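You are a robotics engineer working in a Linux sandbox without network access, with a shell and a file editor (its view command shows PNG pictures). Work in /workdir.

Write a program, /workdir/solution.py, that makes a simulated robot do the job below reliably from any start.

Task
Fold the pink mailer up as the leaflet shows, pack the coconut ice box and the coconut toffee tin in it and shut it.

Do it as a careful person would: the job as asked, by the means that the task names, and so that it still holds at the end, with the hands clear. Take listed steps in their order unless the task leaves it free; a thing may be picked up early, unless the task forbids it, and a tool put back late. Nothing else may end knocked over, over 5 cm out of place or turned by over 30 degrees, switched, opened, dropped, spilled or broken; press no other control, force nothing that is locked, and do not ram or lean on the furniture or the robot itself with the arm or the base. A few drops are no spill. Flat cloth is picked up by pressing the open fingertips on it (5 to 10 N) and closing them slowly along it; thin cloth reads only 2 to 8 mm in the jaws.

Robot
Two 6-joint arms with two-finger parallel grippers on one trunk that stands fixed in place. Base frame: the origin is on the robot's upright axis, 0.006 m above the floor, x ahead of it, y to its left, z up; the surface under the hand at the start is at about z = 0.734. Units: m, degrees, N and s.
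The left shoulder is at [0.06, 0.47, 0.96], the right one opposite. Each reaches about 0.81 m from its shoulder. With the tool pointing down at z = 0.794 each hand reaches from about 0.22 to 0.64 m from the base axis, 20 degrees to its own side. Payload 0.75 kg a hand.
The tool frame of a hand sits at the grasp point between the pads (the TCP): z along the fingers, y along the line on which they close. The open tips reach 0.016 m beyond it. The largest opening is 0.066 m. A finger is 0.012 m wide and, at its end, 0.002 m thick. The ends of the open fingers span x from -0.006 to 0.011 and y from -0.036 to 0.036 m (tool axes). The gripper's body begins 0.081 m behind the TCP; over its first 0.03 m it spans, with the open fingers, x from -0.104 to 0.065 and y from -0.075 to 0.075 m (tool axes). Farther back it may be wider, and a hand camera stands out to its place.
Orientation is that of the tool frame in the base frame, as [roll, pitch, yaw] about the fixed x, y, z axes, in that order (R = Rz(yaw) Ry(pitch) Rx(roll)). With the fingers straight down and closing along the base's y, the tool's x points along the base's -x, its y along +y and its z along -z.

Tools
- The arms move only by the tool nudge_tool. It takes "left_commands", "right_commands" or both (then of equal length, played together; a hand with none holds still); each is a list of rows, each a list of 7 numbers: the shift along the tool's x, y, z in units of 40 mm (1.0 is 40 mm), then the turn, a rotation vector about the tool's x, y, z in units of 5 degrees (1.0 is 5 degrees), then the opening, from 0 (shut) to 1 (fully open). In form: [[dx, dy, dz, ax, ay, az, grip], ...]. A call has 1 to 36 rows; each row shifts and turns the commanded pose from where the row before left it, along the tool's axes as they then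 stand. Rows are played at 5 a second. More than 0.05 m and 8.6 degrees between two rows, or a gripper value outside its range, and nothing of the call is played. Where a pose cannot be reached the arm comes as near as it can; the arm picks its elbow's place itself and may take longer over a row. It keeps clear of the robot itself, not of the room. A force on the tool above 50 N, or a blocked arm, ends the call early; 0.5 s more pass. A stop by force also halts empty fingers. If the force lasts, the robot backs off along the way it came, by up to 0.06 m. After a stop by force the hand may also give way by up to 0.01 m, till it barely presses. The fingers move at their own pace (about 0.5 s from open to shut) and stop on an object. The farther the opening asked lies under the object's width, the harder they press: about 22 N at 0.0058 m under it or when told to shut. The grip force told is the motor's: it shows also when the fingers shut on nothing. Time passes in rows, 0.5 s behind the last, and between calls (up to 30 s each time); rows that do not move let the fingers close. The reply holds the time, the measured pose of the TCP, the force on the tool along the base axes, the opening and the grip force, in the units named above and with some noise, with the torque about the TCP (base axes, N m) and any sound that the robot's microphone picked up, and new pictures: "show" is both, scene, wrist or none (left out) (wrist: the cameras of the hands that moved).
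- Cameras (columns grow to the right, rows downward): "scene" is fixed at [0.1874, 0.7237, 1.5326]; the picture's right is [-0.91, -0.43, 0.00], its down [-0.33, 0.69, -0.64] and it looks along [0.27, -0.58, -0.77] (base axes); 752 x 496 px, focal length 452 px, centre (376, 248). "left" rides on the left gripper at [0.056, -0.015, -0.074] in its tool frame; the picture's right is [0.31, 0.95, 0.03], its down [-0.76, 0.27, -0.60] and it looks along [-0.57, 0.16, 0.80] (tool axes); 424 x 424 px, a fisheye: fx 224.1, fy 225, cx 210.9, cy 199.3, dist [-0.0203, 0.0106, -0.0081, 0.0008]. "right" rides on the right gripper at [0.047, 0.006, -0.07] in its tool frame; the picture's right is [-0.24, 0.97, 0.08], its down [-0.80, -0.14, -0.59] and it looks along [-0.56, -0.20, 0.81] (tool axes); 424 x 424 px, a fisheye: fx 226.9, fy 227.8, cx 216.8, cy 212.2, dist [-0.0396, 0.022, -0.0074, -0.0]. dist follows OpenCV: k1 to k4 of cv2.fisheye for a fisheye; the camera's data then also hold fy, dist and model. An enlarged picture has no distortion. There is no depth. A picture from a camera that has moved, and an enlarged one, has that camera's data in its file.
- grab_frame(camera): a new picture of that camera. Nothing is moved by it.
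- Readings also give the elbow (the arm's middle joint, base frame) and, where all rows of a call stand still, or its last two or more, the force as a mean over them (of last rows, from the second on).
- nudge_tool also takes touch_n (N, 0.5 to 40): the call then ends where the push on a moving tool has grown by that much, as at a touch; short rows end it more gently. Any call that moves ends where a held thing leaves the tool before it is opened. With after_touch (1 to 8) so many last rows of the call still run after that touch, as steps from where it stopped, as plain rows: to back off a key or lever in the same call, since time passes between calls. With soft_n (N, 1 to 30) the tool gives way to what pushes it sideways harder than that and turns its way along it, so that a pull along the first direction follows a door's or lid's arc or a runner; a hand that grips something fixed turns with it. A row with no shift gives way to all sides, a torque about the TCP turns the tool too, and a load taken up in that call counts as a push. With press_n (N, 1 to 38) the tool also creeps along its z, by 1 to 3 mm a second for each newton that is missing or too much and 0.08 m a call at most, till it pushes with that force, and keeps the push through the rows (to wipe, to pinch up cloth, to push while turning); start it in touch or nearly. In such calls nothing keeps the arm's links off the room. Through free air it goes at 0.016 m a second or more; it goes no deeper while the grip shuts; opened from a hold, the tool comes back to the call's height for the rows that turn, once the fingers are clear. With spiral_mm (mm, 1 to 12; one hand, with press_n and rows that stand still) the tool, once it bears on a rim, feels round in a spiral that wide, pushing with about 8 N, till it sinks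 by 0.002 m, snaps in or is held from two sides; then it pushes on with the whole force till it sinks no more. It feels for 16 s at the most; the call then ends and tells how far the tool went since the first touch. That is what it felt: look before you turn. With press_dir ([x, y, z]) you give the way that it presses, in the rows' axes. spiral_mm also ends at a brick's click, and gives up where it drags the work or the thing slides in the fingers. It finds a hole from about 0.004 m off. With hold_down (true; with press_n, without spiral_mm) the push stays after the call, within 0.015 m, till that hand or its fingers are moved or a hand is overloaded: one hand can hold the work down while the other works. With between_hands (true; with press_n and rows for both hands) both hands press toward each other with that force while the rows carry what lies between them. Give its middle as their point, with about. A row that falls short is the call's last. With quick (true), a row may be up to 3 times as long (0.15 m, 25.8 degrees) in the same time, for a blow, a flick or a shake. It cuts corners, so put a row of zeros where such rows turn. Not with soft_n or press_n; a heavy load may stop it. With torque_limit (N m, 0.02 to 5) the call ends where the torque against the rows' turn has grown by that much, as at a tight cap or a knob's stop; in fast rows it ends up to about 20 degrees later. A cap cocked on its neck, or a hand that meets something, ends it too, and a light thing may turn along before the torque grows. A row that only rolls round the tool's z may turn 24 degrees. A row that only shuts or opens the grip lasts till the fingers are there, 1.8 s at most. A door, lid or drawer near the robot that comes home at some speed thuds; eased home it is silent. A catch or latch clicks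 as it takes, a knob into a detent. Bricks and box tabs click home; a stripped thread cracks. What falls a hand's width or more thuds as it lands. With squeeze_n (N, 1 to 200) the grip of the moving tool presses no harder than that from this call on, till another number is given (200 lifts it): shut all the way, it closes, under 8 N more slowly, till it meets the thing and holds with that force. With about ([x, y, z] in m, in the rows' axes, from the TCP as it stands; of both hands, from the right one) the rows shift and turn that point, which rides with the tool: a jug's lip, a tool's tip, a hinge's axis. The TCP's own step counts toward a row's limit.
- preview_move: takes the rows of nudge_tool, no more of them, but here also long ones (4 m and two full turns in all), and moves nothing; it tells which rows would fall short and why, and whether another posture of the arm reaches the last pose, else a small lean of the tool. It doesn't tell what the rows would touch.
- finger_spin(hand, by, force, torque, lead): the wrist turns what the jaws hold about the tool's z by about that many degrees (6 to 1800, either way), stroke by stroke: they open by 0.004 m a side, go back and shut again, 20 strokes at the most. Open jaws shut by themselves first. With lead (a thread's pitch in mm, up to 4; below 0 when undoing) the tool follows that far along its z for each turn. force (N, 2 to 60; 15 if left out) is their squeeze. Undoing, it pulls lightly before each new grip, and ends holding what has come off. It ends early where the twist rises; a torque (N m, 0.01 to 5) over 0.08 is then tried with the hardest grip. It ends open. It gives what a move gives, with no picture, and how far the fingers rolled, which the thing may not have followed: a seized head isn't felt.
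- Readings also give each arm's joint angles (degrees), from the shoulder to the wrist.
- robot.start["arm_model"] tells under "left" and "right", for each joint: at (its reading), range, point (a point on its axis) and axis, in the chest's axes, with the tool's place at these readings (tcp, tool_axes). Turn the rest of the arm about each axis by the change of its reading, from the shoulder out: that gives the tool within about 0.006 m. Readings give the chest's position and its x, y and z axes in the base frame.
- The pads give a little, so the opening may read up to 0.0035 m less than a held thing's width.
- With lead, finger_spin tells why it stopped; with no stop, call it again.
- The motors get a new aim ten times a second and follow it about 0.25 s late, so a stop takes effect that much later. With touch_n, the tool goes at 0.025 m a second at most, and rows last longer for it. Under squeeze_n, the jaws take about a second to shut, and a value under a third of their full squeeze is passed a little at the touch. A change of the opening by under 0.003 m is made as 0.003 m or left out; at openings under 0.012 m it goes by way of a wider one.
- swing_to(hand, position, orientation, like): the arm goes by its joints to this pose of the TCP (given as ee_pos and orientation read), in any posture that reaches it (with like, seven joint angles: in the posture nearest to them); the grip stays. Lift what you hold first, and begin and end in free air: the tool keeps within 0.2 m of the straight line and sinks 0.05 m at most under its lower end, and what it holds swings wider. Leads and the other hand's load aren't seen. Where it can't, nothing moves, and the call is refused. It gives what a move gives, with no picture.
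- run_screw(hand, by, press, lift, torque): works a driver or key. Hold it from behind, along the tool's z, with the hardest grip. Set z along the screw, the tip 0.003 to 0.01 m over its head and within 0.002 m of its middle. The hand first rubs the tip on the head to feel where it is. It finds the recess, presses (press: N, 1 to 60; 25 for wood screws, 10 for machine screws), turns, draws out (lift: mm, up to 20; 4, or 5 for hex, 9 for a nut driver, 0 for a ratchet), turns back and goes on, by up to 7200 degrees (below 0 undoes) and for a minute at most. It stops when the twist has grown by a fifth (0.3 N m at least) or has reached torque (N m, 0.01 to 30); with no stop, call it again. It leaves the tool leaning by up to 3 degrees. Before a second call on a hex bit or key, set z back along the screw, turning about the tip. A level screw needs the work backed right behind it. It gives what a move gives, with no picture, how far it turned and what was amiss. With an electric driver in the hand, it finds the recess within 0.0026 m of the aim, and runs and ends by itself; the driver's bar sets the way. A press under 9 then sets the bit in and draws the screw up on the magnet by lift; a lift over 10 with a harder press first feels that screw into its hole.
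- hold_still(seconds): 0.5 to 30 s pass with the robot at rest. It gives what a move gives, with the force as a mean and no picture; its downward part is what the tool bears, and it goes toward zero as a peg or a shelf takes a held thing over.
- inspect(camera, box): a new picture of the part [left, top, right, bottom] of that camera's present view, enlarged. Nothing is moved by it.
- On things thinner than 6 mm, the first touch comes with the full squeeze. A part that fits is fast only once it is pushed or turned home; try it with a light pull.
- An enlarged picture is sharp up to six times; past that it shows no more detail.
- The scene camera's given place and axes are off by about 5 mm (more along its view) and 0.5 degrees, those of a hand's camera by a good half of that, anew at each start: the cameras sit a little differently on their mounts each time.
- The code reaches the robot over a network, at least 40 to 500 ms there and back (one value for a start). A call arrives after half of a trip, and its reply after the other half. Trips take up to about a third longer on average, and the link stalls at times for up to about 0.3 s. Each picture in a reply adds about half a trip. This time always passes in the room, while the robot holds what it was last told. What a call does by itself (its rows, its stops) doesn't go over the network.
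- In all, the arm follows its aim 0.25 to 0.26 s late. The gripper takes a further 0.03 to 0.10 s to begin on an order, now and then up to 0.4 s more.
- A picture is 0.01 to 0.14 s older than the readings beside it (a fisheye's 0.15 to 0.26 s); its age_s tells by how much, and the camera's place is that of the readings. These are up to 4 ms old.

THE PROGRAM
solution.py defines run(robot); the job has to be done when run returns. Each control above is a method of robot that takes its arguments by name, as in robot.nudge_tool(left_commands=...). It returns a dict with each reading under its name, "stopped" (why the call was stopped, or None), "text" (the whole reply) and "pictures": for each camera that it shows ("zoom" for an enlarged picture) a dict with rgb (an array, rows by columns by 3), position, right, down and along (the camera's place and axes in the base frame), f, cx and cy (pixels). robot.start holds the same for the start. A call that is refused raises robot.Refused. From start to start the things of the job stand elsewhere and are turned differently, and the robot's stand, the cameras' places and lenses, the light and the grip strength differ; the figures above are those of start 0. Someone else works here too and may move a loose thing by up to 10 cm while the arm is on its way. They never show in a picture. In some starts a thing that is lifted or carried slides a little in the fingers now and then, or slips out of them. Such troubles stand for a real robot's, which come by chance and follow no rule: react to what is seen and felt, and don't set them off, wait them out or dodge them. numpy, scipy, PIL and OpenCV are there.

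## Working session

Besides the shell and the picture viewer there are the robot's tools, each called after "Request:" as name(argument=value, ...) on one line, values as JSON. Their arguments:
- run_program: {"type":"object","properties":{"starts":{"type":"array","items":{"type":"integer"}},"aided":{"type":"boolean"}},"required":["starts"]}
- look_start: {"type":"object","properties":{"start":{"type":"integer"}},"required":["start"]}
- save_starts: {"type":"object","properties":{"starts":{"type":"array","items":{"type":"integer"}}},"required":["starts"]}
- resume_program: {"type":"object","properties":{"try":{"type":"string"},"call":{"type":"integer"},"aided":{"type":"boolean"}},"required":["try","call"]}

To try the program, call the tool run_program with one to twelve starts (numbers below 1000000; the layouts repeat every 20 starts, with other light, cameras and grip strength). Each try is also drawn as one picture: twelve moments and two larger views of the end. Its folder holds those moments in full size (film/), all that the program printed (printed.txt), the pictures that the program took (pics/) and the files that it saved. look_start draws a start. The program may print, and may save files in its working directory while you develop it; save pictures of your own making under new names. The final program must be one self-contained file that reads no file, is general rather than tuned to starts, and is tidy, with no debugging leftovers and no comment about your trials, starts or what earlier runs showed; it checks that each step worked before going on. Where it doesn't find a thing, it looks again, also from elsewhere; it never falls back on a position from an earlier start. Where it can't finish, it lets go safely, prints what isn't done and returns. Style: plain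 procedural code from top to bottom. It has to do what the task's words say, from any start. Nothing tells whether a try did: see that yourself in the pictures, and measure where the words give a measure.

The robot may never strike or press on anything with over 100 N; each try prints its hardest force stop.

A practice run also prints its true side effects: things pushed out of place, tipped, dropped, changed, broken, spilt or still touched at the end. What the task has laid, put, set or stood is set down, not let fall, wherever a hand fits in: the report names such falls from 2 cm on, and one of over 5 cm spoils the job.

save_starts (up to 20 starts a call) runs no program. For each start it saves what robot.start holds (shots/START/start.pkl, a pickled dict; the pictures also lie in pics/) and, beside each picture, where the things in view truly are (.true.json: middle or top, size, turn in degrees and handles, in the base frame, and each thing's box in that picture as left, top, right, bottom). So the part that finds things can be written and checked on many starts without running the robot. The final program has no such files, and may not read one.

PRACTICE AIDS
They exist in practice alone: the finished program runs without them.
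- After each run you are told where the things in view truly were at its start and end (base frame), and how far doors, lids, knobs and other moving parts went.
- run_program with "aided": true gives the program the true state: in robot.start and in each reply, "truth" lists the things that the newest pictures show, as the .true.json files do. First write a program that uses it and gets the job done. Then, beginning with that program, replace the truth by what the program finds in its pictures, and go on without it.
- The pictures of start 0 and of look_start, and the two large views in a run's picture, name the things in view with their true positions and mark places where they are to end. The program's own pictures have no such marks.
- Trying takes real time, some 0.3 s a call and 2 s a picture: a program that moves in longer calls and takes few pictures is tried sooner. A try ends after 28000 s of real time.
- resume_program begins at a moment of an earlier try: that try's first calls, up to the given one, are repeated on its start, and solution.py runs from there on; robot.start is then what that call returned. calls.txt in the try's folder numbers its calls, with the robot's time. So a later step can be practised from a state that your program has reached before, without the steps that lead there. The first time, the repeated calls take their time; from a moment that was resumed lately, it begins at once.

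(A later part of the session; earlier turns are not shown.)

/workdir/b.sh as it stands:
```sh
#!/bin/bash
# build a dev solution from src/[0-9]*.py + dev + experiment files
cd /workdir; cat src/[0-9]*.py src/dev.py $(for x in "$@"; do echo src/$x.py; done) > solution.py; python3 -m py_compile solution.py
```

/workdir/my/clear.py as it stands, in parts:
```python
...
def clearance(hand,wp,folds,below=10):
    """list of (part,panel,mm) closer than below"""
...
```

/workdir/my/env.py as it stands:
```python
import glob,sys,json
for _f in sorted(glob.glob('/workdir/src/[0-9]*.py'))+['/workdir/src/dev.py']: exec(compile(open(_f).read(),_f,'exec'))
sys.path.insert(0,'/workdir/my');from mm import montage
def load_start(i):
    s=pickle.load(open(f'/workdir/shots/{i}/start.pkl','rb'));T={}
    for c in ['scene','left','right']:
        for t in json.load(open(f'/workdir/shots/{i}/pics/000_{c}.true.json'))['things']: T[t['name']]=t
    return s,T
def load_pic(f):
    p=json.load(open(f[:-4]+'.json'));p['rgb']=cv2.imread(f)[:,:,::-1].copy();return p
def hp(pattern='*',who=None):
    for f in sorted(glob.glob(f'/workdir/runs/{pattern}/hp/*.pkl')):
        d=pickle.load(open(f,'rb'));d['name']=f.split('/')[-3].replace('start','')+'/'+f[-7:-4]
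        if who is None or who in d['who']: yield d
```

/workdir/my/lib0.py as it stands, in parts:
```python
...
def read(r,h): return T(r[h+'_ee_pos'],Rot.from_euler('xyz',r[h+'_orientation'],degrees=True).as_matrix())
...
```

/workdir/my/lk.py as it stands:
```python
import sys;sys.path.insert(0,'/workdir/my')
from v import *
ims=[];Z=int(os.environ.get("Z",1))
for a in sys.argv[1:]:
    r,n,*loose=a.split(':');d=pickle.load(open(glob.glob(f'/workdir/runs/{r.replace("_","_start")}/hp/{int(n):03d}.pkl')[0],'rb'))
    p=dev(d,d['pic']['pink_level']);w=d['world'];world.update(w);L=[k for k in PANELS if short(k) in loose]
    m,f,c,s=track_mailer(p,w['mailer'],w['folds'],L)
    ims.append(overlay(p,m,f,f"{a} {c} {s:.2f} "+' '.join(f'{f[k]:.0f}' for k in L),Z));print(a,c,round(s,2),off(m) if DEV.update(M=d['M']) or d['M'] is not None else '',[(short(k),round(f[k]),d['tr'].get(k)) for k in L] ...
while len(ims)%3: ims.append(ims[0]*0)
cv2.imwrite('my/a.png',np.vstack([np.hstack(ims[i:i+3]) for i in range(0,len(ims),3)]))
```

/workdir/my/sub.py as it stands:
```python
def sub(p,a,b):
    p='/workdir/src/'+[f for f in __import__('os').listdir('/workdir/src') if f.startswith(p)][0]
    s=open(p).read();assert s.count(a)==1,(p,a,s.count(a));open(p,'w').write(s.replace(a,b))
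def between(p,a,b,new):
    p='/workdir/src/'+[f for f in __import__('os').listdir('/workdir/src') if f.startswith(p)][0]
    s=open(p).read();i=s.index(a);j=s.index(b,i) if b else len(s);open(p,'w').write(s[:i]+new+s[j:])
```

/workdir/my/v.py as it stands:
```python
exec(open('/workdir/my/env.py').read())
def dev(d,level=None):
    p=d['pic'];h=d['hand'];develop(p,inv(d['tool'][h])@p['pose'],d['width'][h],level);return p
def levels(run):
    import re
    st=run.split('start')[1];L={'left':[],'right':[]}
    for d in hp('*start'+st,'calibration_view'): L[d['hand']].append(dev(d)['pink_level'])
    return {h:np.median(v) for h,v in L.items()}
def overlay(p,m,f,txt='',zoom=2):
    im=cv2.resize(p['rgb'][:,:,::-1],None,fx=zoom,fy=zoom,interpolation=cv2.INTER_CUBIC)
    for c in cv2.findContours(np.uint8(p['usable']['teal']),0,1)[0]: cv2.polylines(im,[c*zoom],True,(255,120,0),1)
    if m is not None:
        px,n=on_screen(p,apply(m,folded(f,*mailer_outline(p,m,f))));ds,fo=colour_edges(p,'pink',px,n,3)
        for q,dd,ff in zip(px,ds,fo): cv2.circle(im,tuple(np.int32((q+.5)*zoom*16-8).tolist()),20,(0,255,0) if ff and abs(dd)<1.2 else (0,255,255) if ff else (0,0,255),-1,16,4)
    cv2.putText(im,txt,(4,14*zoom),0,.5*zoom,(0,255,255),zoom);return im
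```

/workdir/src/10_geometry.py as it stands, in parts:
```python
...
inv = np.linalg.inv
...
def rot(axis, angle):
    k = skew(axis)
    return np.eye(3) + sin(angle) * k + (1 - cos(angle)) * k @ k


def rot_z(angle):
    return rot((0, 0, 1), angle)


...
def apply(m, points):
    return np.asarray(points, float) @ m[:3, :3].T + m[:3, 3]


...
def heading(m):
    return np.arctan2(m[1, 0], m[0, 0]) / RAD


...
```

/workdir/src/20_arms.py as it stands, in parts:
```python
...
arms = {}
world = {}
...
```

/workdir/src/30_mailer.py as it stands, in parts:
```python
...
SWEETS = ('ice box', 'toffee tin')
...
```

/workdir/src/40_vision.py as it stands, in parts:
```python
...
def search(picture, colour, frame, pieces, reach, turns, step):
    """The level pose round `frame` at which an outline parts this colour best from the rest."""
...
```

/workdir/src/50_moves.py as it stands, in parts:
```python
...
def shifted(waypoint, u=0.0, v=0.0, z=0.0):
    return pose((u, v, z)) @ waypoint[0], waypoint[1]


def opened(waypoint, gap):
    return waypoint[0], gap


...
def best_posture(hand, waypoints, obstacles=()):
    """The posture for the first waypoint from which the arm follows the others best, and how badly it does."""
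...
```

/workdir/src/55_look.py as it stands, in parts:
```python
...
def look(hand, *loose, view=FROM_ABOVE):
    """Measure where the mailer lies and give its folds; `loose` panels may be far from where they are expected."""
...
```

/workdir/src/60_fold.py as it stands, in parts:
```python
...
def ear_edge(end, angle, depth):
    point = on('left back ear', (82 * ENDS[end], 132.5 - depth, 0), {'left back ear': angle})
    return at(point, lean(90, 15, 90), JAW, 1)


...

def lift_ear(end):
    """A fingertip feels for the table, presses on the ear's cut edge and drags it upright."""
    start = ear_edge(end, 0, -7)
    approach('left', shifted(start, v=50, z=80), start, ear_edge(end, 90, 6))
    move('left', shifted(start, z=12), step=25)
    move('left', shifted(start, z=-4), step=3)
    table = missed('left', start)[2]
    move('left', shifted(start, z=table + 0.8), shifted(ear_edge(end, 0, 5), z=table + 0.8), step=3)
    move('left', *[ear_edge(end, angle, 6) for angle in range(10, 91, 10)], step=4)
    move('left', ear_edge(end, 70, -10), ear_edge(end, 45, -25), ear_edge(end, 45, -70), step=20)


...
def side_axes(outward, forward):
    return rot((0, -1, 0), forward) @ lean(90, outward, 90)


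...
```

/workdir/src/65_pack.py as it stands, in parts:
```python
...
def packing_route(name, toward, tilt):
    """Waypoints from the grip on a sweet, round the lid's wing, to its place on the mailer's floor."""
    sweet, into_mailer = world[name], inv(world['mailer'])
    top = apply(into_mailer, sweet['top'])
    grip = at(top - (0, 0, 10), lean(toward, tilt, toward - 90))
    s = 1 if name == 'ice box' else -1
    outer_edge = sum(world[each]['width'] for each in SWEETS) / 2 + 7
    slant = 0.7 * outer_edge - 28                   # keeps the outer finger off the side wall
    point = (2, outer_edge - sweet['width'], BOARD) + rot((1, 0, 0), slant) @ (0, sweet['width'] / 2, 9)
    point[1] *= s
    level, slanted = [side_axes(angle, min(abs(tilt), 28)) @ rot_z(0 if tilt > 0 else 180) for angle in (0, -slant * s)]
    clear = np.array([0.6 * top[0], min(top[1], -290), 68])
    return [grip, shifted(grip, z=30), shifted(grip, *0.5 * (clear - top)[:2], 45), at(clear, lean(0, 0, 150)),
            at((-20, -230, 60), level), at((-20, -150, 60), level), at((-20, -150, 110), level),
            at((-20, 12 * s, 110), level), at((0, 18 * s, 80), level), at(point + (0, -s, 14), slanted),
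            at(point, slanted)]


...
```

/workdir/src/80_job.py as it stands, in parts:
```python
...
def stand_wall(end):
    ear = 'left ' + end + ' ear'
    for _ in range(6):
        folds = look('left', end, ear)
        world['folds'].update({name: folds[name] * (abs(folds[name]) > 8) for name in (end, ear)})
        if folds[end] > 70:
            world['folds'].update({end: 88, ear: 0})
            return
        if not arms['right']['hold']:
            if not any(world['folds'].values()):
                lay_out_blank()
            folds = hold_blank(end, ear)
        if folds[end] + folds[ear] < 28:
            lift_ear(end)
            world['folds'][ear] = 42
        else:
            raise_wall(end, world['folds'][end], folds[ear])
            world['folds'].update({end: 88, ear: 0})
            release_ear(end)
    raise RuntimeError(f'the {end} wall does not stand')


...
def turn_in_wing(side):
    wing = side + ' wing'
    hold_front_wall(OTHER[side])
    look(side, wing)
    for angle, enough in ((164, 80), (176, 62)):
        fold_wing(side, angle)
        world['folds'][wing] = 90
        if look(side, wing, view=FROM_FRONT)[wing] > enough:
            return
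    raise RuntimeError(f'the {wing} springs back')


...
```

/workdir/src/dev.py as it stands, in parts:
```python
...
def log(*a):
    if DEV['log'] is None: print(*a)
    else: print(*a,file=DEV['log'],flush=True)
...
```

```bash
cd /workdir && cat > S <<'E'
#!/usr/bin/env python3
# S run: troubles, repeats and the end state of each start of a run
import sys,glob,re,collections
NORM=dict(shift_blank=0,lift_ear=2,raise_wall=2,fold_ear=4,raise_side=2,regain_side=0,fold_wing=2,crease_tuck=1,shut_lid=1,grip_sweet=2,lower_sweet=2,square_back_wall=1,seat_side=2,make_room_in_front=1)
for d in sorted(glob.glob(f'/workdir/runs/{sys.argv[1]}*')):
    L=open(d+'/log.txt').read().split('\n');c=collections.Counter();last='';tr={};roll=0;looks=0;low=0;fin={}
    for l in L:
        m=re.match(r'\d+ \d+s (\w+)',l)
        if m:
            c[m.group(1)]+=m.group(1)!=last;last=m.group(1);roll+=last=='roll_side'
        if l.startswith('LOOK'): last='';looks+=1;low+=float(re.search(r' \d+ ([\d.]+) \w+=',l).group(1))<.75
        if l.startswith('      T'): tr.update(re.findall(r'(\w+)=(-?\d+)',l))
        m=re.match(r'FIND \d+ (\w+).*in mailer \[(.*?)\] turn (\S+)',l)
        if m: fin[m.group(1)]=' '.join(m.group(2).split())+' '+m.group(3)*(m.group(1)=='ice')
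    print('==',d[-11:].strip('s/'),[l.split()[-1] for l in L if l.startswith('CAL')],{k:c[k] for k in NORM if c[k]!=NORM[k]},'roll',roll,'looks',looks,low,'ice',fin.get('ice'),'tin',fin.get('toffee'),' '.join(f'{k}={v}' for k,v in tr.items() if abs(int(v)-90)>4))
    for l in L:
        if re.match(r'TROUBLE|ABORT| +!',l) and 'left the tool' not in l and "['heard: click, click']" not in l: print('  ',l[:190])
E
./S 047; grep -E "^LOOK.*lid=" runs/047_start25/log.txt | tail -6 | cut -c1-140; K=1 ./T 30 395 440 047 | grep -E "FIND|grip_sw|TROU"; K=1 ./T 32 430 490 047 | grep -E "FIND|grip_sw|TROU"
```

```text
== 047_start25 ['0.72'] {'shift_blank': 2, 'lift_ear': 3, 'shut_lid': 2} roll 10 looks 51 0 ice 7.1 31.6 3 tin 0.8 -28.4  RW=95 LW=96
   TROUBLE 543 RuntimeError('the lid is ajar') ['shut_mailer', 'check']
== 047_start27 ['0.87'] {'shift_blank': 2} roll 10 looks 47 0 ice 5.9 32.3 3 tin 2.3 -29.  RW=96 LW=97
== 047_start28 ['0.84'] {'shift_blank': 2, 'lift_ear': 3, 'raise_wall': 3} roll 10 looks 55 8 ice 7.7 34.7 4 tin 1.6 -32.5  LW=95
== 047_start29 ['0.75'] {'shift_blank': 2, 'lift_ear': 4} roll 10 looks 49 0 ice 6.5 30.4 4 tin 2.1 -37.3  RW=96 LW=95
== 047_start30 ['0.66'] {'shift_blank': 2, 'grip_sweet': 3} roll 18 looks 48 0 ice 5.7 32.6 4 tin 4.5 -29.8  RW=97 LW=97
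   TROUBLE 430 RuntimeError('the toffee tin is not in the jaws') ['pack', 'move_sweet', 'grip_sweet', 'check']
== 047_start32 ['0.64'] {'shift_blank': 2, 'lift_ear': 4, 'raise_wall': 4, 'grip_sweet': 3} roll 12 looks 54 2 ice 5.4 34.5 4 tin 1.1 -32.6  RW=95
   TROUBLE 464 RuntimeError('the toffee tin is not in the jaws') ['pack', 'move_sweet', 'grip_sweet', 'check']
LOOK 518 [394.6  80.9   4.4] moved [ 1.1 -0.8  0. ] off [ 1.5 -0.1 -0.1] 109 0.81 tuck=55 back=92 lid=-2
LOOK 543 [395.5  78.5   3.8] moved [ 1.  -2.4 -0.6] off [ 2.5 -1.5  0.2] 103 0.79 tuck=89 back=89 lid=80
LOOK 558 [393.2  80.6   4. ] moved [-2.3  2.1  0.3] off [0.2 0.6 0.5] 115 0.97 tuck=90 back=90 lid=90
LOOK 565 [395.5  78.5   3.7] moved [ 2.3 -2.2 -0.3] off [ 2.5 -1.5  0.2] 104 0.79 tuck=90 back=90 lid=80
LOOK 590 [395.3  78.    3.7] moved [-0.2 -0.5 -0. ] off [ 2.3 -1.   0.2] 99 0.82 tuck=90 back=90 lid=90
LOOK 594 [393.3  80.6   4. ] moved [-2.   2.6  0.3] off [0.3 1.6 0.5] 147 0.94 tuck=85 back=90 lid=86
FIND 410 ice box [350.1 85.7 765.1] in mailer [5.7 32.6] turn 4 w 46.0 q 1.00
FIND 418 tray [299.2 -349.7 754.6] in mailer [-80.1 -397.6] turn -31 w 142.4 q 0.95
FIND 421 toffee tin [330.5 -376.9 765.1] in mailer [-51.1 -427.1] turn -5 w 56.1 q 1.00
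FIND 426 toffee tin [330.6 -377.2 765.1] in mailer [-51. -427.5] turn -5 w 56.7 q 1.00
427 grip_sweet r [-51 -428 34] e[0 -1 0] F[1 -1 4] w64.6
428 grip_sweet r [-51 -428 12] e[0 -1 0] F[2 0 2] w64.6
429 grip_sweet r [-51 -428 12] e[0 -1 0] F[1 0 1] w0.0
430 grip_sweet r [-51 -428 42] e[-1 -1 -1] F[-1 -1 -3] w0.0
TROUBLE 430 RuntimeError('the toffee tin is not in the jaws') ['pack', 'move_sweet', 'grip_sweet', 'check']
FIND 442 ice box [349.9 85.6 758.2] in mailer [5.4 34.5] turn 4 w 41.1 q 1.00
FIND 450 tray [314.6 -230.1 747.7] in mailer [-54.8 -277.4] turn -89 w 157.7 q 0.96
FIND 453 toffee tin [307. -164. 758.2] in mailer [-57.1 -210.9] turn -5 w 58.9 q 1.00
FIND 460 toffee tin [307.1 -165.1 758.2] in mailer [-57.1 -212.1] turn -5 w 59.9 q 1.00
461 grip_sweet r [-57 -212 34] e[-1 0 1] F[1 1 2] w63.5
462 grip_sweet r [-57 -212 12] e[0 0 0] F[0 0 2] w63.5
463 grip_sweet r [-57 -212 12] e[0 -1 -2] F[1 1 2] w0.0
464 grip_sweet r [-57 -212 42] e[1 -1 1] F[-1 0 -3] w0.0
TROUBLE 464 RuntimeError('the toffee tin is not in the jaws') ['pack', 'move_sweet', 'grip_sweet', 'check']
FIND 481 tray [314.8 -229.8 747.7] in mailer [-54.7 -276.8] turn -89 w 157.9 q 1.00
FIND 484 toffee tin [291.6 -226.7 758.2] in mailer [-77.7 -271.7] turn -5 w 59.0 q 1.00
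FIND 489 toffee tin [291.7 -227.1 758.2] in mailer [-77.6 -272.2] turn -5 w 60.0 q 1.00
490 grip_sweet r [-78 -272 34] e[1 -1 1] F[2 1 2] w66.0
```

View /workdir/runs/047_start28/film.png

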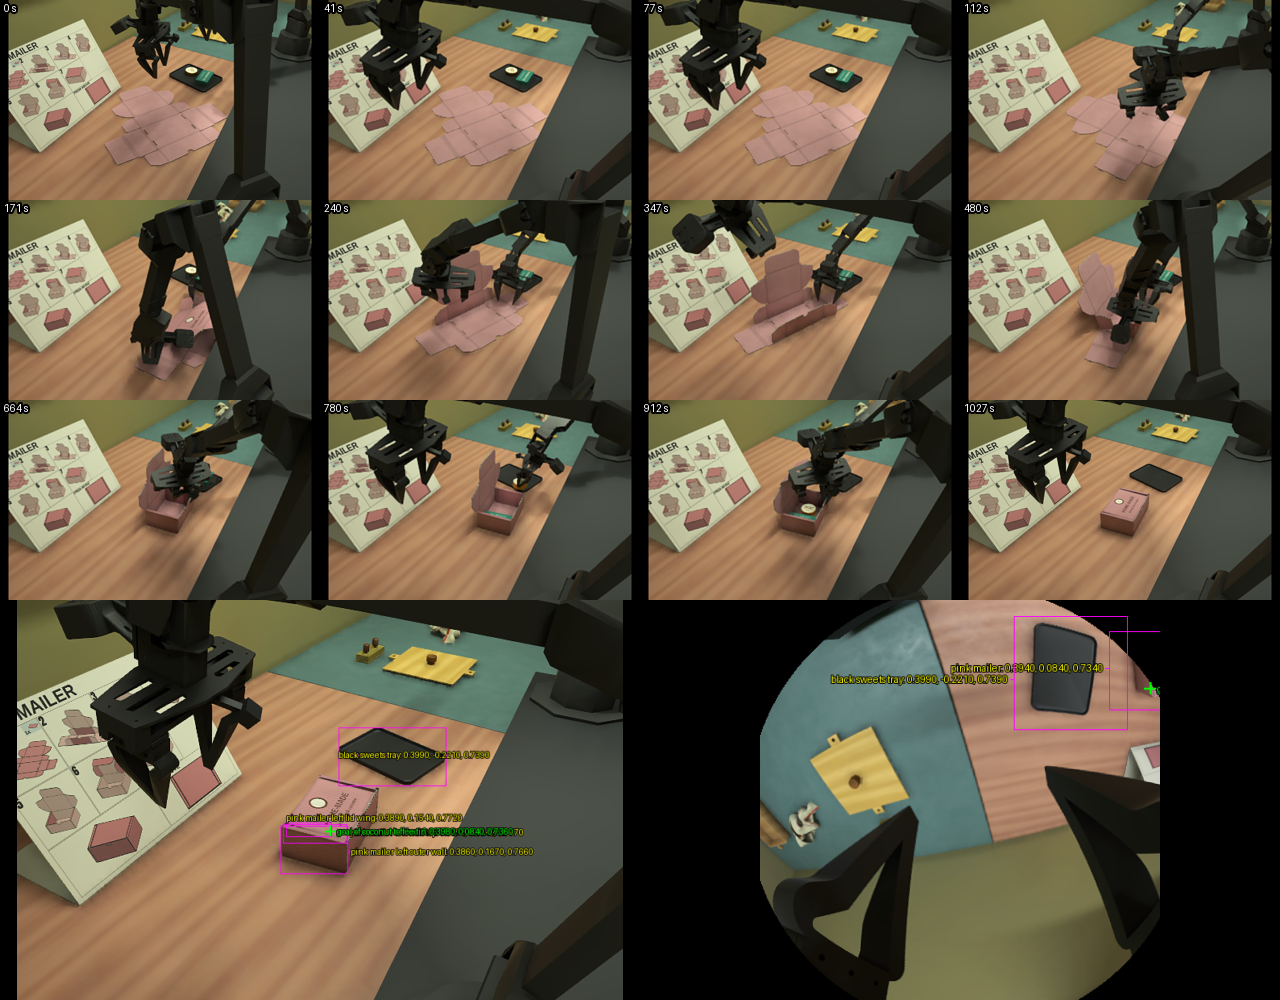

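```bash
cd /workdir && for s in 25 28 29 32; do echo == $s; K=1 ./T $s 70 260 047 | awk '/^STEP 5/{exit} {print}' | grep -E "LOOK.*E=|lift_ear l \[-?82 (1[0-4]|7|8)|back=1|front=1" | sed -E 's/LOOK ([0-9]+) .*\] [0-9]+ /L\1 /; s/lift_ear l//; s/ w6.*//' | tr '\n' ';' | fold -w 4000; echo; done; python3 my/lk.py 047_25:543:lid:tuck 047_25:590:lid:tuck 047_25:594:lid:tuck
```

```text
== 25
L87 0.97 back=-1 LBE=0;89  [82 108 20] e[0 1 0] F[-3 2 2];90  [82 108 4] e[0 -1 5] F[-8 6 14];93  [82 136 96] e[0 -1 0] F[5 -3 -3];L96 0.99 back=-1 LBE=7;98  [82 108 20] e[-1 0 1] F[-2 2 1];99  [82 108 4] e[0 -2 5] F[-7 6 14];102  [82 136 96] e[0 -1 0] F[4 -3 -2];L105 0.98 back=-1 LBE=42;  T113  back=145 LBE=-36 RBE=-21;L120 0.93 back=85 LBE=-0;L125 0.95 back=85 LBE=-1;L135 0.96 back=85 LBE=-1;L138 0.98 back=85 LFE=-0 front=0;L145 0.98 back=85 LFE=-0 front=0;147  [-82 108 20] e[0 1 1] F[-5 1 2];148  [-82 108 4] e[3 0 5] F[-7 5 15];151  [-82 136 96] e[1 -1 0] F[0 0 -3];L154 0.97 back=85 LFE=41 front=0;  T162 @424,132,-19 front=146 LFE=-36 RFE=-20;L167 0.99 back=85 LFE=-2 front=87;
== 28
L89 1.0 back=-1 LBE=-0;91  [82 108 20] e[-3 -1 0] F[-4 2 2];92  [82 108 4] e[-2 -2 6] F[-11 6 18];95  [82 136 96] e[0 -1 1] F[5 -3 -2];L98 1.0 back=-1 LBE=42;  T106 @313,114,-3 back=148 LBE=-38 RBE=-28;L113 0.97 back=88 LBE=-1;L118 0.95 back=88 LBE=-0;L128 0.98 back=87 LBE=5;L131 1.0 LFE=1 back=87 front=1;L138 0.99 LFE=1 back=87 front=1;140  [-82 108 20] e[2 0 2] F[2 0 2];141  [-82 108 4] e[1 -1 6] F[-8 3 14];144  [-82 136 96] e[0 0 0] F[-1 0 -2];L147 0.97 LFE=7 back=87 front=1;149  [-82 108 20] e[2 -2 0] F[1 0 2];150  [-82 108 4] e[2 -2 6] F[-9 2 16];153  [-82 136 96] e[-2 1 1] F[-1 0 -3];L156 0.97 LFE=42 back=87 front=1;  T164 @422,109,-25 front=148 LFE=-36 LBE=4 RFE=-27;L169 0.81 LFE=4 back=86 front=67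;  T174 @424,108,-26 front=149 LFE=-38 RFE=-31;L179 0.86 LFE=-2 back=86 front=89;
== 29
L87 1.0 back=-1 LBE=0;89  [82 108 20] e[-4 1 2] F[-4 2 2];90  [82 108 4] e[-3 0 4] F[-9 7 14];93  [82 136 96] e[1 -1 1] F[4 -1 -1];L96 1.0 back=-0 LBE=5;98  [82 108 20] e[-2 1 -1] F[-4 2 2];99  [82 108 4] e[0 -1 4] F[-5 5 14];102  [82 136 96] e[2 -1 1] F[5 -1 -2];L105 1.0 back=-0 LBE=42;  T113  back=143 LBE=-34 RBE=-14;L120 0.99 back=83 LBE=-0;L125 0.96 back=83 LBE=-0;L135 0.98 back=84 LBE=-1;L138 0.99 back=84 front=0 LFE=0;L145 1.0 back=83 front=0 LFE=-1;147  [-82 108 20] e[0 0 -1] F[1 1 2];148  [-82 108 4] e[-1 -1 4] F[-6 4 17];151  [-82 136 96] e[-1 0 0] F[0 -1 -4];L154 1.01 back=83 front=0 LFE=5;156  [-82 108 20] e[0 0 0] F[2 0 1];157  [-82 108 4] e[0 -1 4] F[-6 2 16];160  [-82 136 96] e[-2 0 0] F[-1 0 -4];L163 1.0 back=83 front=1 LFE=40;  T171 @431,149,-19 front=143 LFE=-34 LBE=-2 RFE=-13;L176 1.0 back=83 front=85 LFE=-1;
== 32
L90 0.83 back=-1 LBE=0;92  [82 108 20] e[0 0 0] F[-3 2 1];93  [82 108 4] e[1 -1 5] F[-6 5 11];96  [82 136 96] e[0 0 2] F[5 -2 -1];L99 0.86 back=-1 LBE=1;101  [82 108 20] e[-2 1 -1] F[-4 2 2];102  [82 108 4] e[-1 0 5] F[-9 5 13];105  [82 136 96] e[0 1 1] F[5 -1 -3];L108 0.86 back=-1 LBE=42;  T116  back=146 LBE=-36 RBE=-24;L123 0.81 back=87 LBE=1;L128 0.85 back=86 LBE=0;L138 0.97 back=87 LBE=-1;L141 0.96 back=86 front=-1 LFE=-2;L148 0.98 back=86 front=-1 LFE=-1;150  [-82 108 20] e[0 0 2] F[-5 1 1];151  [-82 108 4] e[0 -1 4] F[-8 4 12];154  [-82 136 96] e[-1 1 0] F[-1 -1 -3];L157 0.98 back=86 front=-1 LFE=-0;159  [-82 108 20] e[0 0 1] F[-4 2 1];160  [-82 108 4] e[0 -1 4] F[-7 2 11];163  [-82 136 96] e[0 -1 0] F[-1 0 -4];L166 0.93 back=86 front=-1 LFE=43;  T175 @427,106,-19 front=147 LFE=-37 LBE=-2 RFE=-24;L180 0.92 back=85 front=70 LFE=-2;  T187 @428,105,-19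 front=148 LFE=-38 RFE=-27;L192 0.9 back=85 front=69 LFE=2;  T199 @430,105,-20 front=148 LFE=-38 RFE=-28;L204 0.95 back=85 front=90 LFE=-2;
047_25:543:lid:tuck 103 0.79 [ 2.5 -1.5  0.2] [('lid', 80, 79.4), ('tuck', 89, 98.1)]
047_25:590:lid:tuck 99 0.82 [ 2.3 -1.   0.2] [('lid', 90, 91.5), ('tuck', 90, 88.1)]
047_25:594:lid:tuck 147 0.94 [0.3 1.6 0.5] [('lid', 86, 91.5), ('tuck', 85, 88.1)]
```

View /workdir/my/a.png

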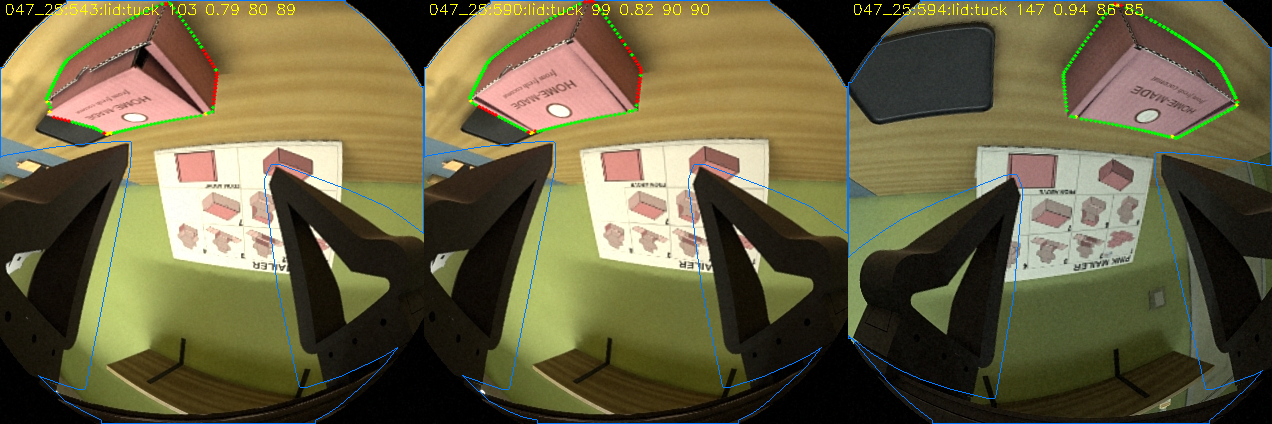

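```bash
cd /workdir && ./T 25 512 543 047; echo; ./T 29 88 103 047 | grep -v LOOK; ./T 32 92 106 047; python3 my/lk.py 047_28:169:front:LFE 047_32:180:front:LFE 047_32:204:front:LFE
```

```text
513 pin_box r [0 -81 77] e[-1 -1 0] F[-5 -5 2] w0.0
514 pin_box r [0 -81 66] e[-1 1 1] F[1 0 3] w0.0
515 pin_box r [-7 -86 50] e[6 6 16] F[4 2 15] w0.0
520 shut_lid l [56 0 230] e[-2 0 0] F[-7 9 -3] w65.1
522 shut_lid l [38 0 163] e[0 -1 5] F[6 -7 2] w44.0
  T523  tuck=98
524 shut_lid l [-28 0 102] e[-2 -3 3] F[-3 0 6] w29.8
  T525  lid=57 tuck=114
526 shut_lid l [-34 0 83] e[-2 -4 3] F[-2 0 4] w29.8
  T527  lid=70
528 shut_lid l [-57 0 54] e[5 -3 14] F[-6 11 18] w66.0
  T529  lid=79 tuck=98
530 shut_lid l [-55 4 56] e[4 -6 11] F[0 -2 11] w66.0
534 shut_lid l [-57 0 68] e[1 -1 1] F[1 -1 -3] w66.0
536 shut_lid l [-57 150 144] e[0 -1 1] F[3 -4 0] w66.0
538 unpin_box r [0 -171 120] e[2 1 1] F[6 4 -3] w0.0
TROUBLE 543 RuntimeError('the lid is ajar') ['shut_mailer', 'check']

89 lift_ear l [82 108 20] e[-4 1 2] F[-4 2 2] w66.0
90 lift_ear l [82 108 4] e[-3 0 4] F[-9 7 14] w66.0
91 lift_ear l [82 96 10] e[0 4 0] F[-5 4 1] w66.0
92 lift_ear l [82 50 56] e[0 1 0] F[-5 2 0] w66.0
93 lift_ear l [82 136 96] e[1 -1 1] F[4 -1 -1] w66.0
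98 lift_ear l [82 108 20] e[-2 1 -1] F[-4 2 2] w66.0
99 lift_ear l [82 108 4] e[0 -1 4] F[-5 5 14] w66.0
100 lift_ear l [82 96 10] e[-1 3 -1] F[-6 4 2] w66.0
101 lift_ear l [82 50 56] e[-1 1 0] F[-5 4 1] w66.0
102 lift_ear l [82 136 96] e[2 -1 1] F[5 -1 -2] w66.0
92 lift_ear l [82 108 20] e[0 0 0] F[-3 2 1] w66.0
93 lift_ear l [82 108 4] e[1 -1 5] F[-6 5 11] w66.0
94 lift_ear l [82 96 10] e[-1 4 -1] F[-4 6 2] w66.0
95 lift_ear l [82 50 56] e[-1 1 -1] F[-4 3 0] w66.0
96 lift_ear l [82 136 96] e[0 0 2] F[5 -2 -1] w66.0
101 lift_ear l [82 108 20] e[-2 1 -1] F[-4 2 2] w66.0
102 lift_ear l [82 108 4] e[-1 0 5] F[-9 5 13] w66.0
103 lift_ear l [82 96 10] e[0 4 -1] F[-5 6 2] w66.0
104 lift_ear l [82 50 56] e[0 3 -1] F[-5 4 2] w66.0
105 lift_ear l [82 136 96] e[0 1 1] F[5 -1 -3] w66.0
047_28:169:front:LFE 167 0.81 [-0.2 -0.1  0.6] [('front', 67, 88.0), ('LFE', 4, -1.5)]
047_32:180:front:LFE 235 0.92 [1.  2.2 0.1] [('front', 70, 87.5), ('LFE', -2, -0.8)]
047_32:204:front:LFE 210 0.95 [2.1 1.1 0.9] [('front', 90, 88.7), ('LFE', -2, -1.0)]
```

View /workdir/my/a.png

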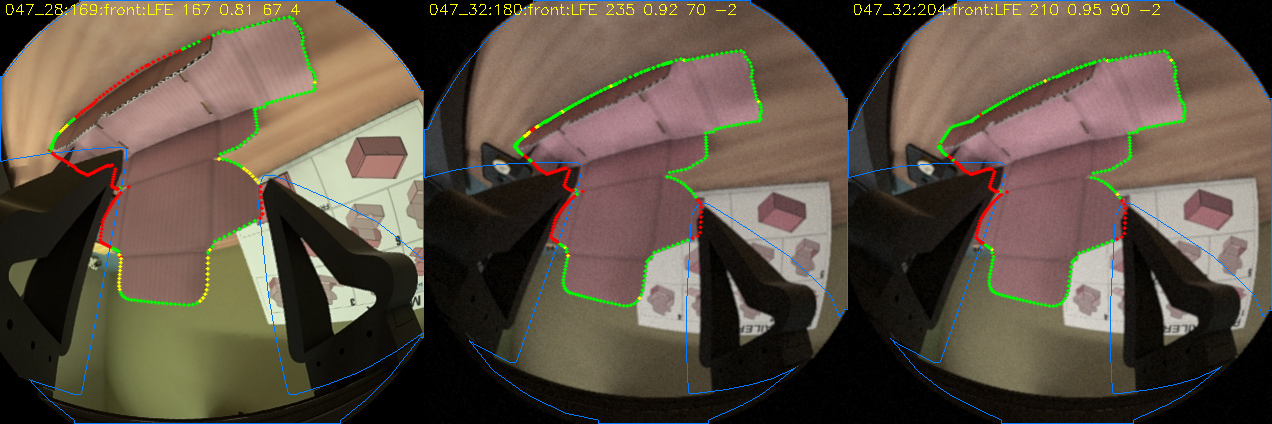

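```bash
cd /workdir && for s in 25 27 28 29 30 32; do echo -n "$s: "; ./T $s 440 700 047 | grep -oE "^  T[0-9]+|[RL]W=[0-9]+" | tr '\n' ' ' | sed -E 's/(  T[0-9]+ )+(  T[0-9]+)/\2/g'; grep -hE "^LOOK.*W=[0-9]{2,3}" runs/047_start$s/log.txt | grep -oE "[RL]W=[0-9]{2,3}" | tr '\n' ' '; echo; done; python3 - <<'E'
import pickle,glob,numpy as np
exec(open('/workdir/my/env.py').read())
for run in sorted(glob.glob('runs/04[567]*')):
  last={}
  for f in sorted(glob.glob(run+'/hp/*.pkl'))[-25:]:
    d=pickle.load(open(f,'rb'))
    for n in('coconut ice box','coconut toffee tin'):
        if n in d['fresh'] and 'pink mailer' in d['fresh']:
            t=d['things'][n];last[n]=f"{apply(inv(d['M']),1000*np.array(t['centre']))} {(t['yaw']-heading(d['M'])+90)%180-90:.0f} {1000*np.array(t['size'][:2])}"
  print(run[-11:],*last.values(),sep=' | ')
E
./P 047_start25 523 590 4 380
```

```text
25:   T475 RW=161   T486 RW=95   T500 LW=163   T511 LW=96   T576 RW=88 LW=100 
27:   T469 RW=162   T480 RW=96   T494 LW=164   T505 LW=97   T531 RW=100 LW=89 
28:   T496 RW=160   T507 RW=82   T513 RW=91   T524 LW=162   T531 RW=94   T538 LW=95   T561 RW=82 LW=100 LW=100 LW=90 LW=90 
29:   T495 RW=163   T506 RW=96   T520 LW=162   T531 LW=95   T561 RW=90 LW=90 
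30:   T515 RW=164   T526 RW=97   T540 LW=164   T551 LW=97   T571 RW=86 LW=90 
32:   T549 RW=162   T563 RW=95   T577 LW=162   T591 LW=94   T611 RW=87 RW=100 LW=90 LW=90 
045_start21 | [ 1.  29.1 12.5] 3 [97. 52.] | [ -0.3 -31.1  12.5] 44 [51. 51.]
045_start22 | [141.  -74.1 -47.5] 53 [83. 44.] | [ 175.9 -163.3  -46.5] -38 [58. 58.]
045_start26 | [ 7.  37.5 12.5] 6 [90. 48.] | [  2.2 -27.4  12.5] -28 [57. 57.]
045_start34 | [ 1.6 30.  12.5] 4 [87. 46.] | [  3.4 -30.4  12.5] -11 [51. 51.]
046_start20 | [ 4.8 35.7 12.5] 4 [94. 50.] | [  0.8 -30.3  13.5] -10 [54. 54.]
046_start22 | [-3.1 33.4 12.5] 7 [83. 44.] | [ -1.6 -30.   12.5] 75 [58. 58.]
046_start24 | [ 4.9 36.8 12.5] 4 [89. 47.] | [  3.6 -26.2  11.5] -85 [56. 56.]
046_start31 | [ 3.2 33.9 12.5] 4 [87. 46.] | [ -1.  -30.   11.5] 35 [52. 52.]
047_start25 | [ 6.8 39.6 12.5] 3 [89. 48.] | [  1.3 -24.2  12.5] -88 [54. 54.]
047_start27 | [ 5.4 38.7 11.5] 3 [93. 50.] | [  3.5 -28.4  11.5] 80 [55. 55.]
047_start28 | [ 4.  34.8 13.5] 4 [96. 51.] | [  1.3 -31.2  12.5] 0 [57. 57.]
047_start29 | [ 5.9 36.6 13.5] 2 [94. 50.] | [  3.4 -34.5  12.5] -71 [51. 51.]
047_start30 | [ 5.4 35.6 13.5] 5 [95. 51.] | [  5.4 -29.9  13.5] 21 [55. 55.]
047_start32 | [ 3.2 36.9 12.5] 4 [86. 46.] | [  3.4 -30.4  12.5] -90 [58. 58.]
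[523, 525, 527, 529, 531, 533, 535, 537, 544, 568, 570, 572, 574, 576, 578, 580, 582, 584]
```

View /workdir/my/a.png

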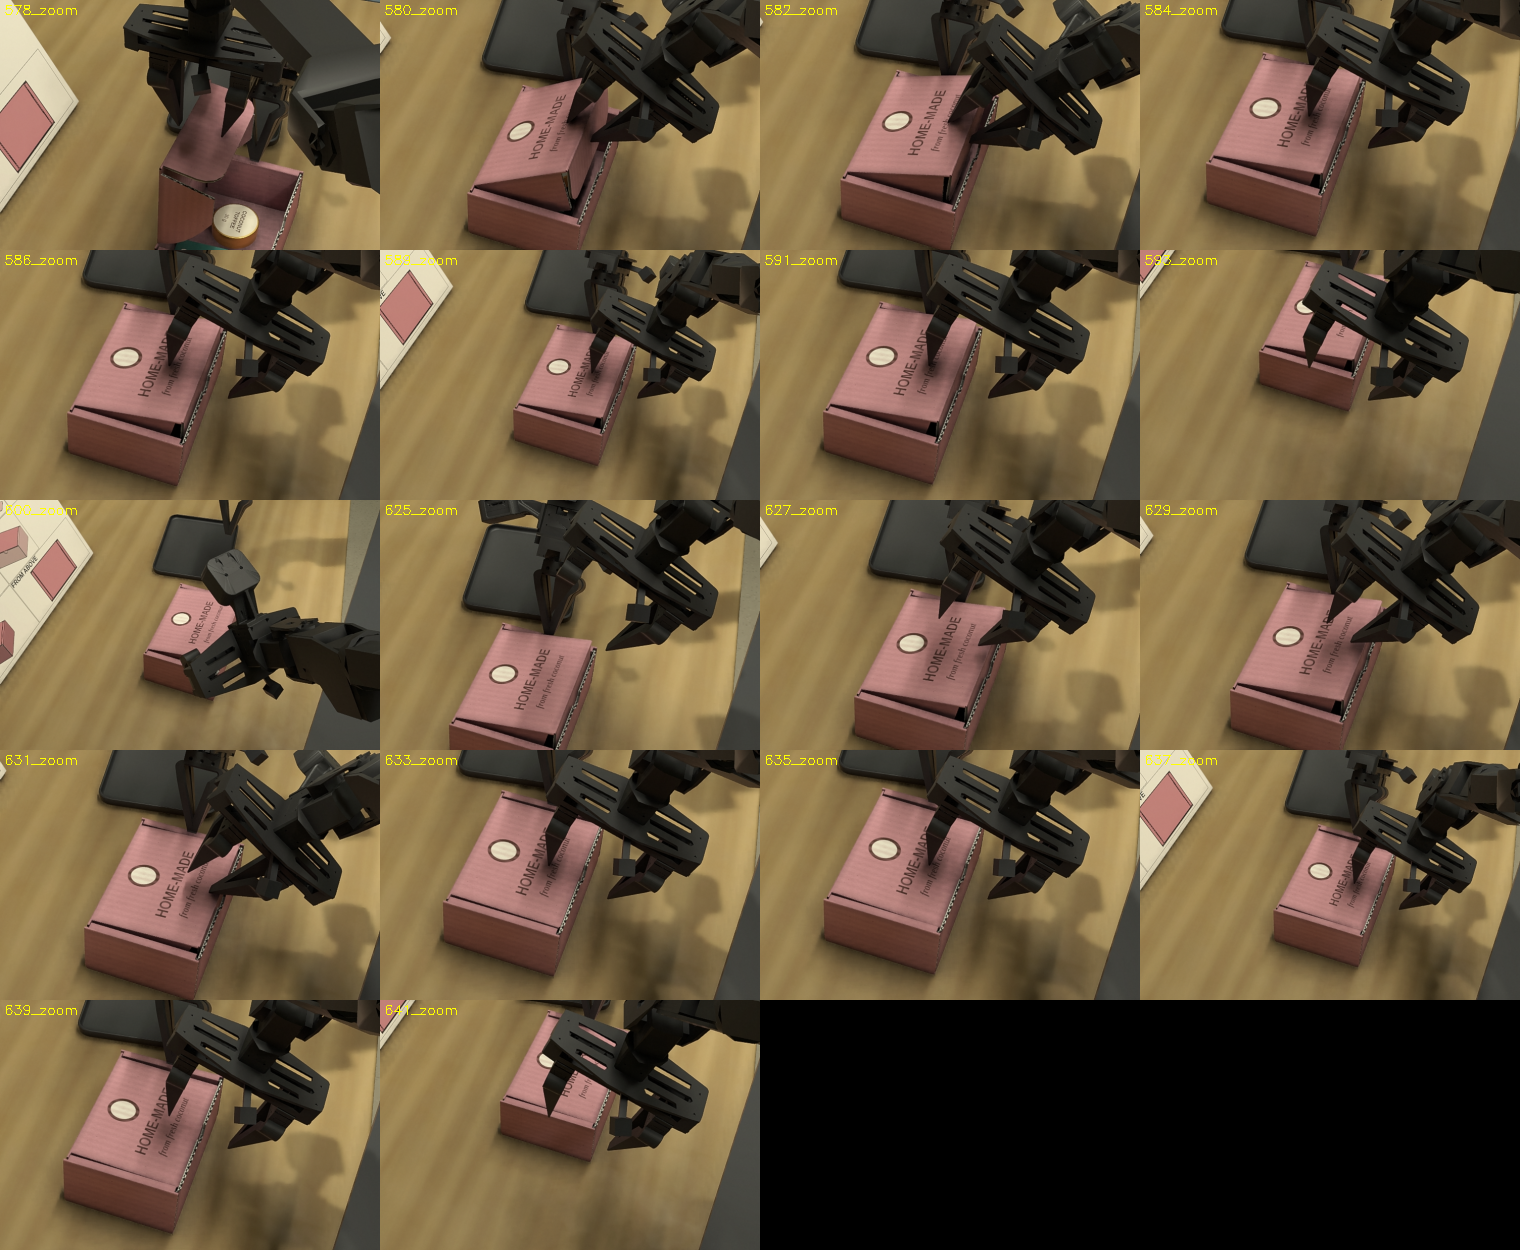

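```bash
cd /workdir && for d in runs/04[67]_*; do echo -n "${d: -2}: "; grep -A6 -E "lift_ear l \[ *-?82\. +13[0-9]" $d/log.txt | grep ^LOOK | sed -E 's/.*moved (\[[^]]*\]).* (L.E=-?[0-9]+).*/\1 \2/' | tr '\n' ';' | tr -s ' '; echo; done; ./T 25 395 440 047 | grep -E "lower|loosen|T4|GLANCE"; sed -n 1,40p my/clear.py
```

```text
20: [ 3. -0.5 -0.8] LBE=43;[ 0.5 -0. -0.1] LFE=44;
22: [ 0.6 -0.2 -0.3] LBE=-0;[ 0.8 -0.6 -0.2] LBE=40;[ 0.4 -0.1 0.1] LFE=41;
24: [ 0.6 -0.1 -0.1] LBE=44;[-0.1 -0.1 -0. ] LFE=41;
31: [ 0.8 -1. -0.2] LBE=0;[ 0.8 -0.2 -0.3] LBE=42;[ 0.7 -0.3 -0.1] LFE=42;
25: [ 1. -0.2 -0.3] LBE=7;[-0.3 -0.2 -0.1] LBE=42;[-0.7 0.1 0.2] LFE=41;
27: [ 0.9 -0.4 -0.4] LBE=43;[-0.1 -0.4 0.1] LFE=41;
28: [ 1.2 -0.9 -0.5] LBE=42;[-0.5 0.4 0.2] LFE=7;[-0.4 -0.2 0. ] LFE=42;
29: [ 0.7 -0.2 -0.4] LBE=5;[ 1.2 -0.4 -0.4] LBE=42;[-0.3 -0. -0. ] LFE=5;[-0.7 -0.2 0.3] LFE=40;
30: [ 0.4 0.1 -0.1] LBE=44;[-0.5 0.1 0.3] LFE=43;
32: [ 0.6 0.2 -0.2] LBE=1;[ 0.8 -0.1 -0.3] LBE=42;[0.3 0.5 0.1] LFE=-0;[-0.2 -0.3 -0. ] LFE=43;
GLANCE 425 True before [0.6 1.6 0.4] after [0.2 0.4 0.5] moved [-0.4 -1.2 0.1]
426 lower_sweet r [2 -26 31] e[0 -1 0] F[-4 -11 1] w52.7
427 lower_sweet r [2 -26 17] e[0 1 1] F[0 2 1] w52.7
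428 loosen r [2 -26 17] e[0 0 -2] F[-3 -5 2] w60.5
from scipy.spatial import ConvexHull
import itertools
def hand_parts(hand,gap):
    def box(x,y,s): return [(a,b,16-c) for a in x for b in y for c in s]
    P={}
    for f in (1,-1):
        g=gap/2
        P['f%+d'%f]=[(3+k*w,f*(g+t),16-s) for s,w,T in ((0,3,2),(8,7,6),(45,19,22),(66,21,30),(97,21,42)) for k in (1,-1) for t in (0,T)]
    P['body']=box((-22,22),(-75,75),(97,122))+box((-40,30),(-30,30),(97,127))
    P['motor']=box((-27,27),(-27,27),(127,240))
    P['cam']=box((-110,-62),(-22,22),(112,150))+box((-40,),(-15,15),(125,150))
    y=-15 if hand=='left' else 6
    P['eye']=box((35,66),(y-12,y+12),(80,105))
    return {k:np.array(v,float) for k,v in P.items()}
_H={}
def hulls(hand,gap):
    k=(hand,round(gap))
    if k not in _H: _H[k]={n:ConvexHull(p).equations for n,p in hand_parts(*k).items()}
    return _H[k]
def _grid():
    G={}
    for n,(_,_,_,o) in PANELS.items():
        o=np.array(o);pts=[a+(b-a)*t for a,b in zip(o,np.roll(o,-1,0)) for t in np.linspace(0,1,int(norm(b-a)/3)+2)]
        pts+=[(u,v) for u in np.arange(o[:,0].min(),o[:,0].max(),4) for v in np.arange(o[:,1].min(),o[:,1].max(),4) if cv2.pointPolygonTest(np.float32(o),(u,v),False)>0]
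        G[n]=np.c_[np.array(pts),np.full(len(pts),1.5)]
    return G
GRID=_grid()
def clearance(hand,wp,folds,below=10):
    """list of (part,panel,mm) closer than below"""
    T=inv(wp[0]);PP=panel_poses(folds);out=[]
    for n,g in GRID.items():
        p=apply(T@PP[n],g)
        for k,e in hulls(hand,wp[1]).items():
            d=(p@e[:,:3].T+e[:,3]).max(1).min()-1.5
            if d<below: out.append(f'{k}/{short(n)}:{d:.0f}')
    for k,p in hand_parts(hand,wp[1]).items():
        d=apply(wp[0],p)[:,2].min()
        if d<below: out.append(f'{k}/table:{d:.0f}')
    return ' '.join(out)
def between(wl,wr):
```

```bash
cd /workdir && cat > my/t6.py <<'E'
exec(open('/workdir/my/env.py').read());exec(open('/workdir/my/clear.py').read())
a,w,sc,_,_=pickle.load(open(glob.glob('runs/047_start25/st/425.pkl')[0],'rb'));arms.update(a);world.update(w)
for wi,wt in((44,51),(48,55),(52,59)):
  world['ice box']['width']=wi;world['toffee tin']['width']=wt
  for n in SWEETS:
    for tilt in(28,-16):
      r=packing_route(n,0,tilt);W=world[n]['width']
      print(wi,wt,n[:3],tilt,f"{best_posture('right',r[4:])[1]:.0f}",clearance('right',opened(r[9],W),world['folds'],4),'|',clearance('right',opened(r[10],W+6),world['folds'],4))
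E
python3 my/t6.py; python3 - <<'E'
exec(open('/workdir/my/sub.py').read())
sub('65',"""    level, slanted = [side_axes(angle, min(abs(tilt), 28)) @ rot_z(0 if tilt > 0 else 180) for angle in (0, -slant * s)]
""","""    level = side_axes(0, min(abs(tilt), 28)) @ rot_z(0 if tilt > 0 else 180)
    slanted = rot((1, 0, 0), slant * s) @ level
""")
E
echo; python3 my/t6.py
```

```text
44 51 ice 28 0  | f+1/LT:3 f+1/LI:3
44 51 ice -16 0  | 
44 51 tof 28 0  | f-1/RT:4 f-1/RI:4
44 51 tof -16 0  | 
48 55 ice 28 0  | f+1/LT:4 f+1/LI:4
48 55 ice -16 0  | 
48 55 tof 28 0  | eye/front:3
48 55 tof -16 0  | 
52 59 ice 28 0  | 
52 59 ice -16 0  | 
52 59 tof 28 0  | eye/front:2
52 59 tof -16 0  | 

44 51 ice 28 0  | f-1/front:2 f+1/LFE:4 f+1/LT:1 f+1/LI:1
44 51 ice -16 0  | f-1/LT:4 f-1/LI:4
44 51 tof 28 0  | f+1/front:2 f-1/RT:1 f-1/RI:1
44 51 tof -16 0  | 
48 55 ice 28 0  | f-1/front:1 f+1/LFE:4 f+1/LT:1 f+1/LI:1
48 55 ice -16 0  | f-1/LT:4 f-1/LI:4
48 55 tof 28 0  | f+1/front:1 f-1/RT:1 f-1/RI:1
48 55 tof -16 0  | 
52 59 ice 28 0  | f-1/front:-0 f+1/LFE:4 f+1/LT:1 f+1/LI:1
52 59 ice -16 0  | f-1/LT:3 f-1/LI:3
52 59 tof 28 0  | f+1/front:-0 f-1/RFE:4 f-1/RT:1 f-1/RI:1
52 59 tof -16 0  | f+1/RT:4 f+1/RI:4
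```

```bash
cd /workdir && cp old/src_046/65_pack.py src/65_pack.py && python3 - <<'E'
exec(open('/workdir/my/sub.py').read())
sub('65',"    point[1] *= s\n","    point[1] = s * point[1] - 1.5\n")
sub('80',"((164, 80), (176, 62))","((157, 78), (172, 62))")
sub('80',"""    for _ in range(6):
        folds = look('left', end, ear)""","""    for attempt in range(6):
        folds = look('left', end, ear)""")
sub('80',"folds[end] > 70","folds[end] > 58")
sub('80',"lift_ear(end)","lift_ear(end, 8 + attempt)")
sub('60',"def lift_ear(end):","def lift_ear(end, depth):")
sub('60',"ear_edge(end, 90, 6))","ear_edge(end, 90, 0))")
sub('60',"shifted(ear_edge(end, 0, 5), z=table + 0.8), step=3)","shifted(ear_edge(end, 0, depth), z=table + 0.8), step=3)")
sub('60',"*[ear_edge(end, angle, 6) for angle in range(10, 91, 10)], step=4)","*[ear_edge(end, angle, depth - angle / 30) for angle in range(10, 91, 10)], step=4)")
E
./b.sh
```

```text
(no output)
```

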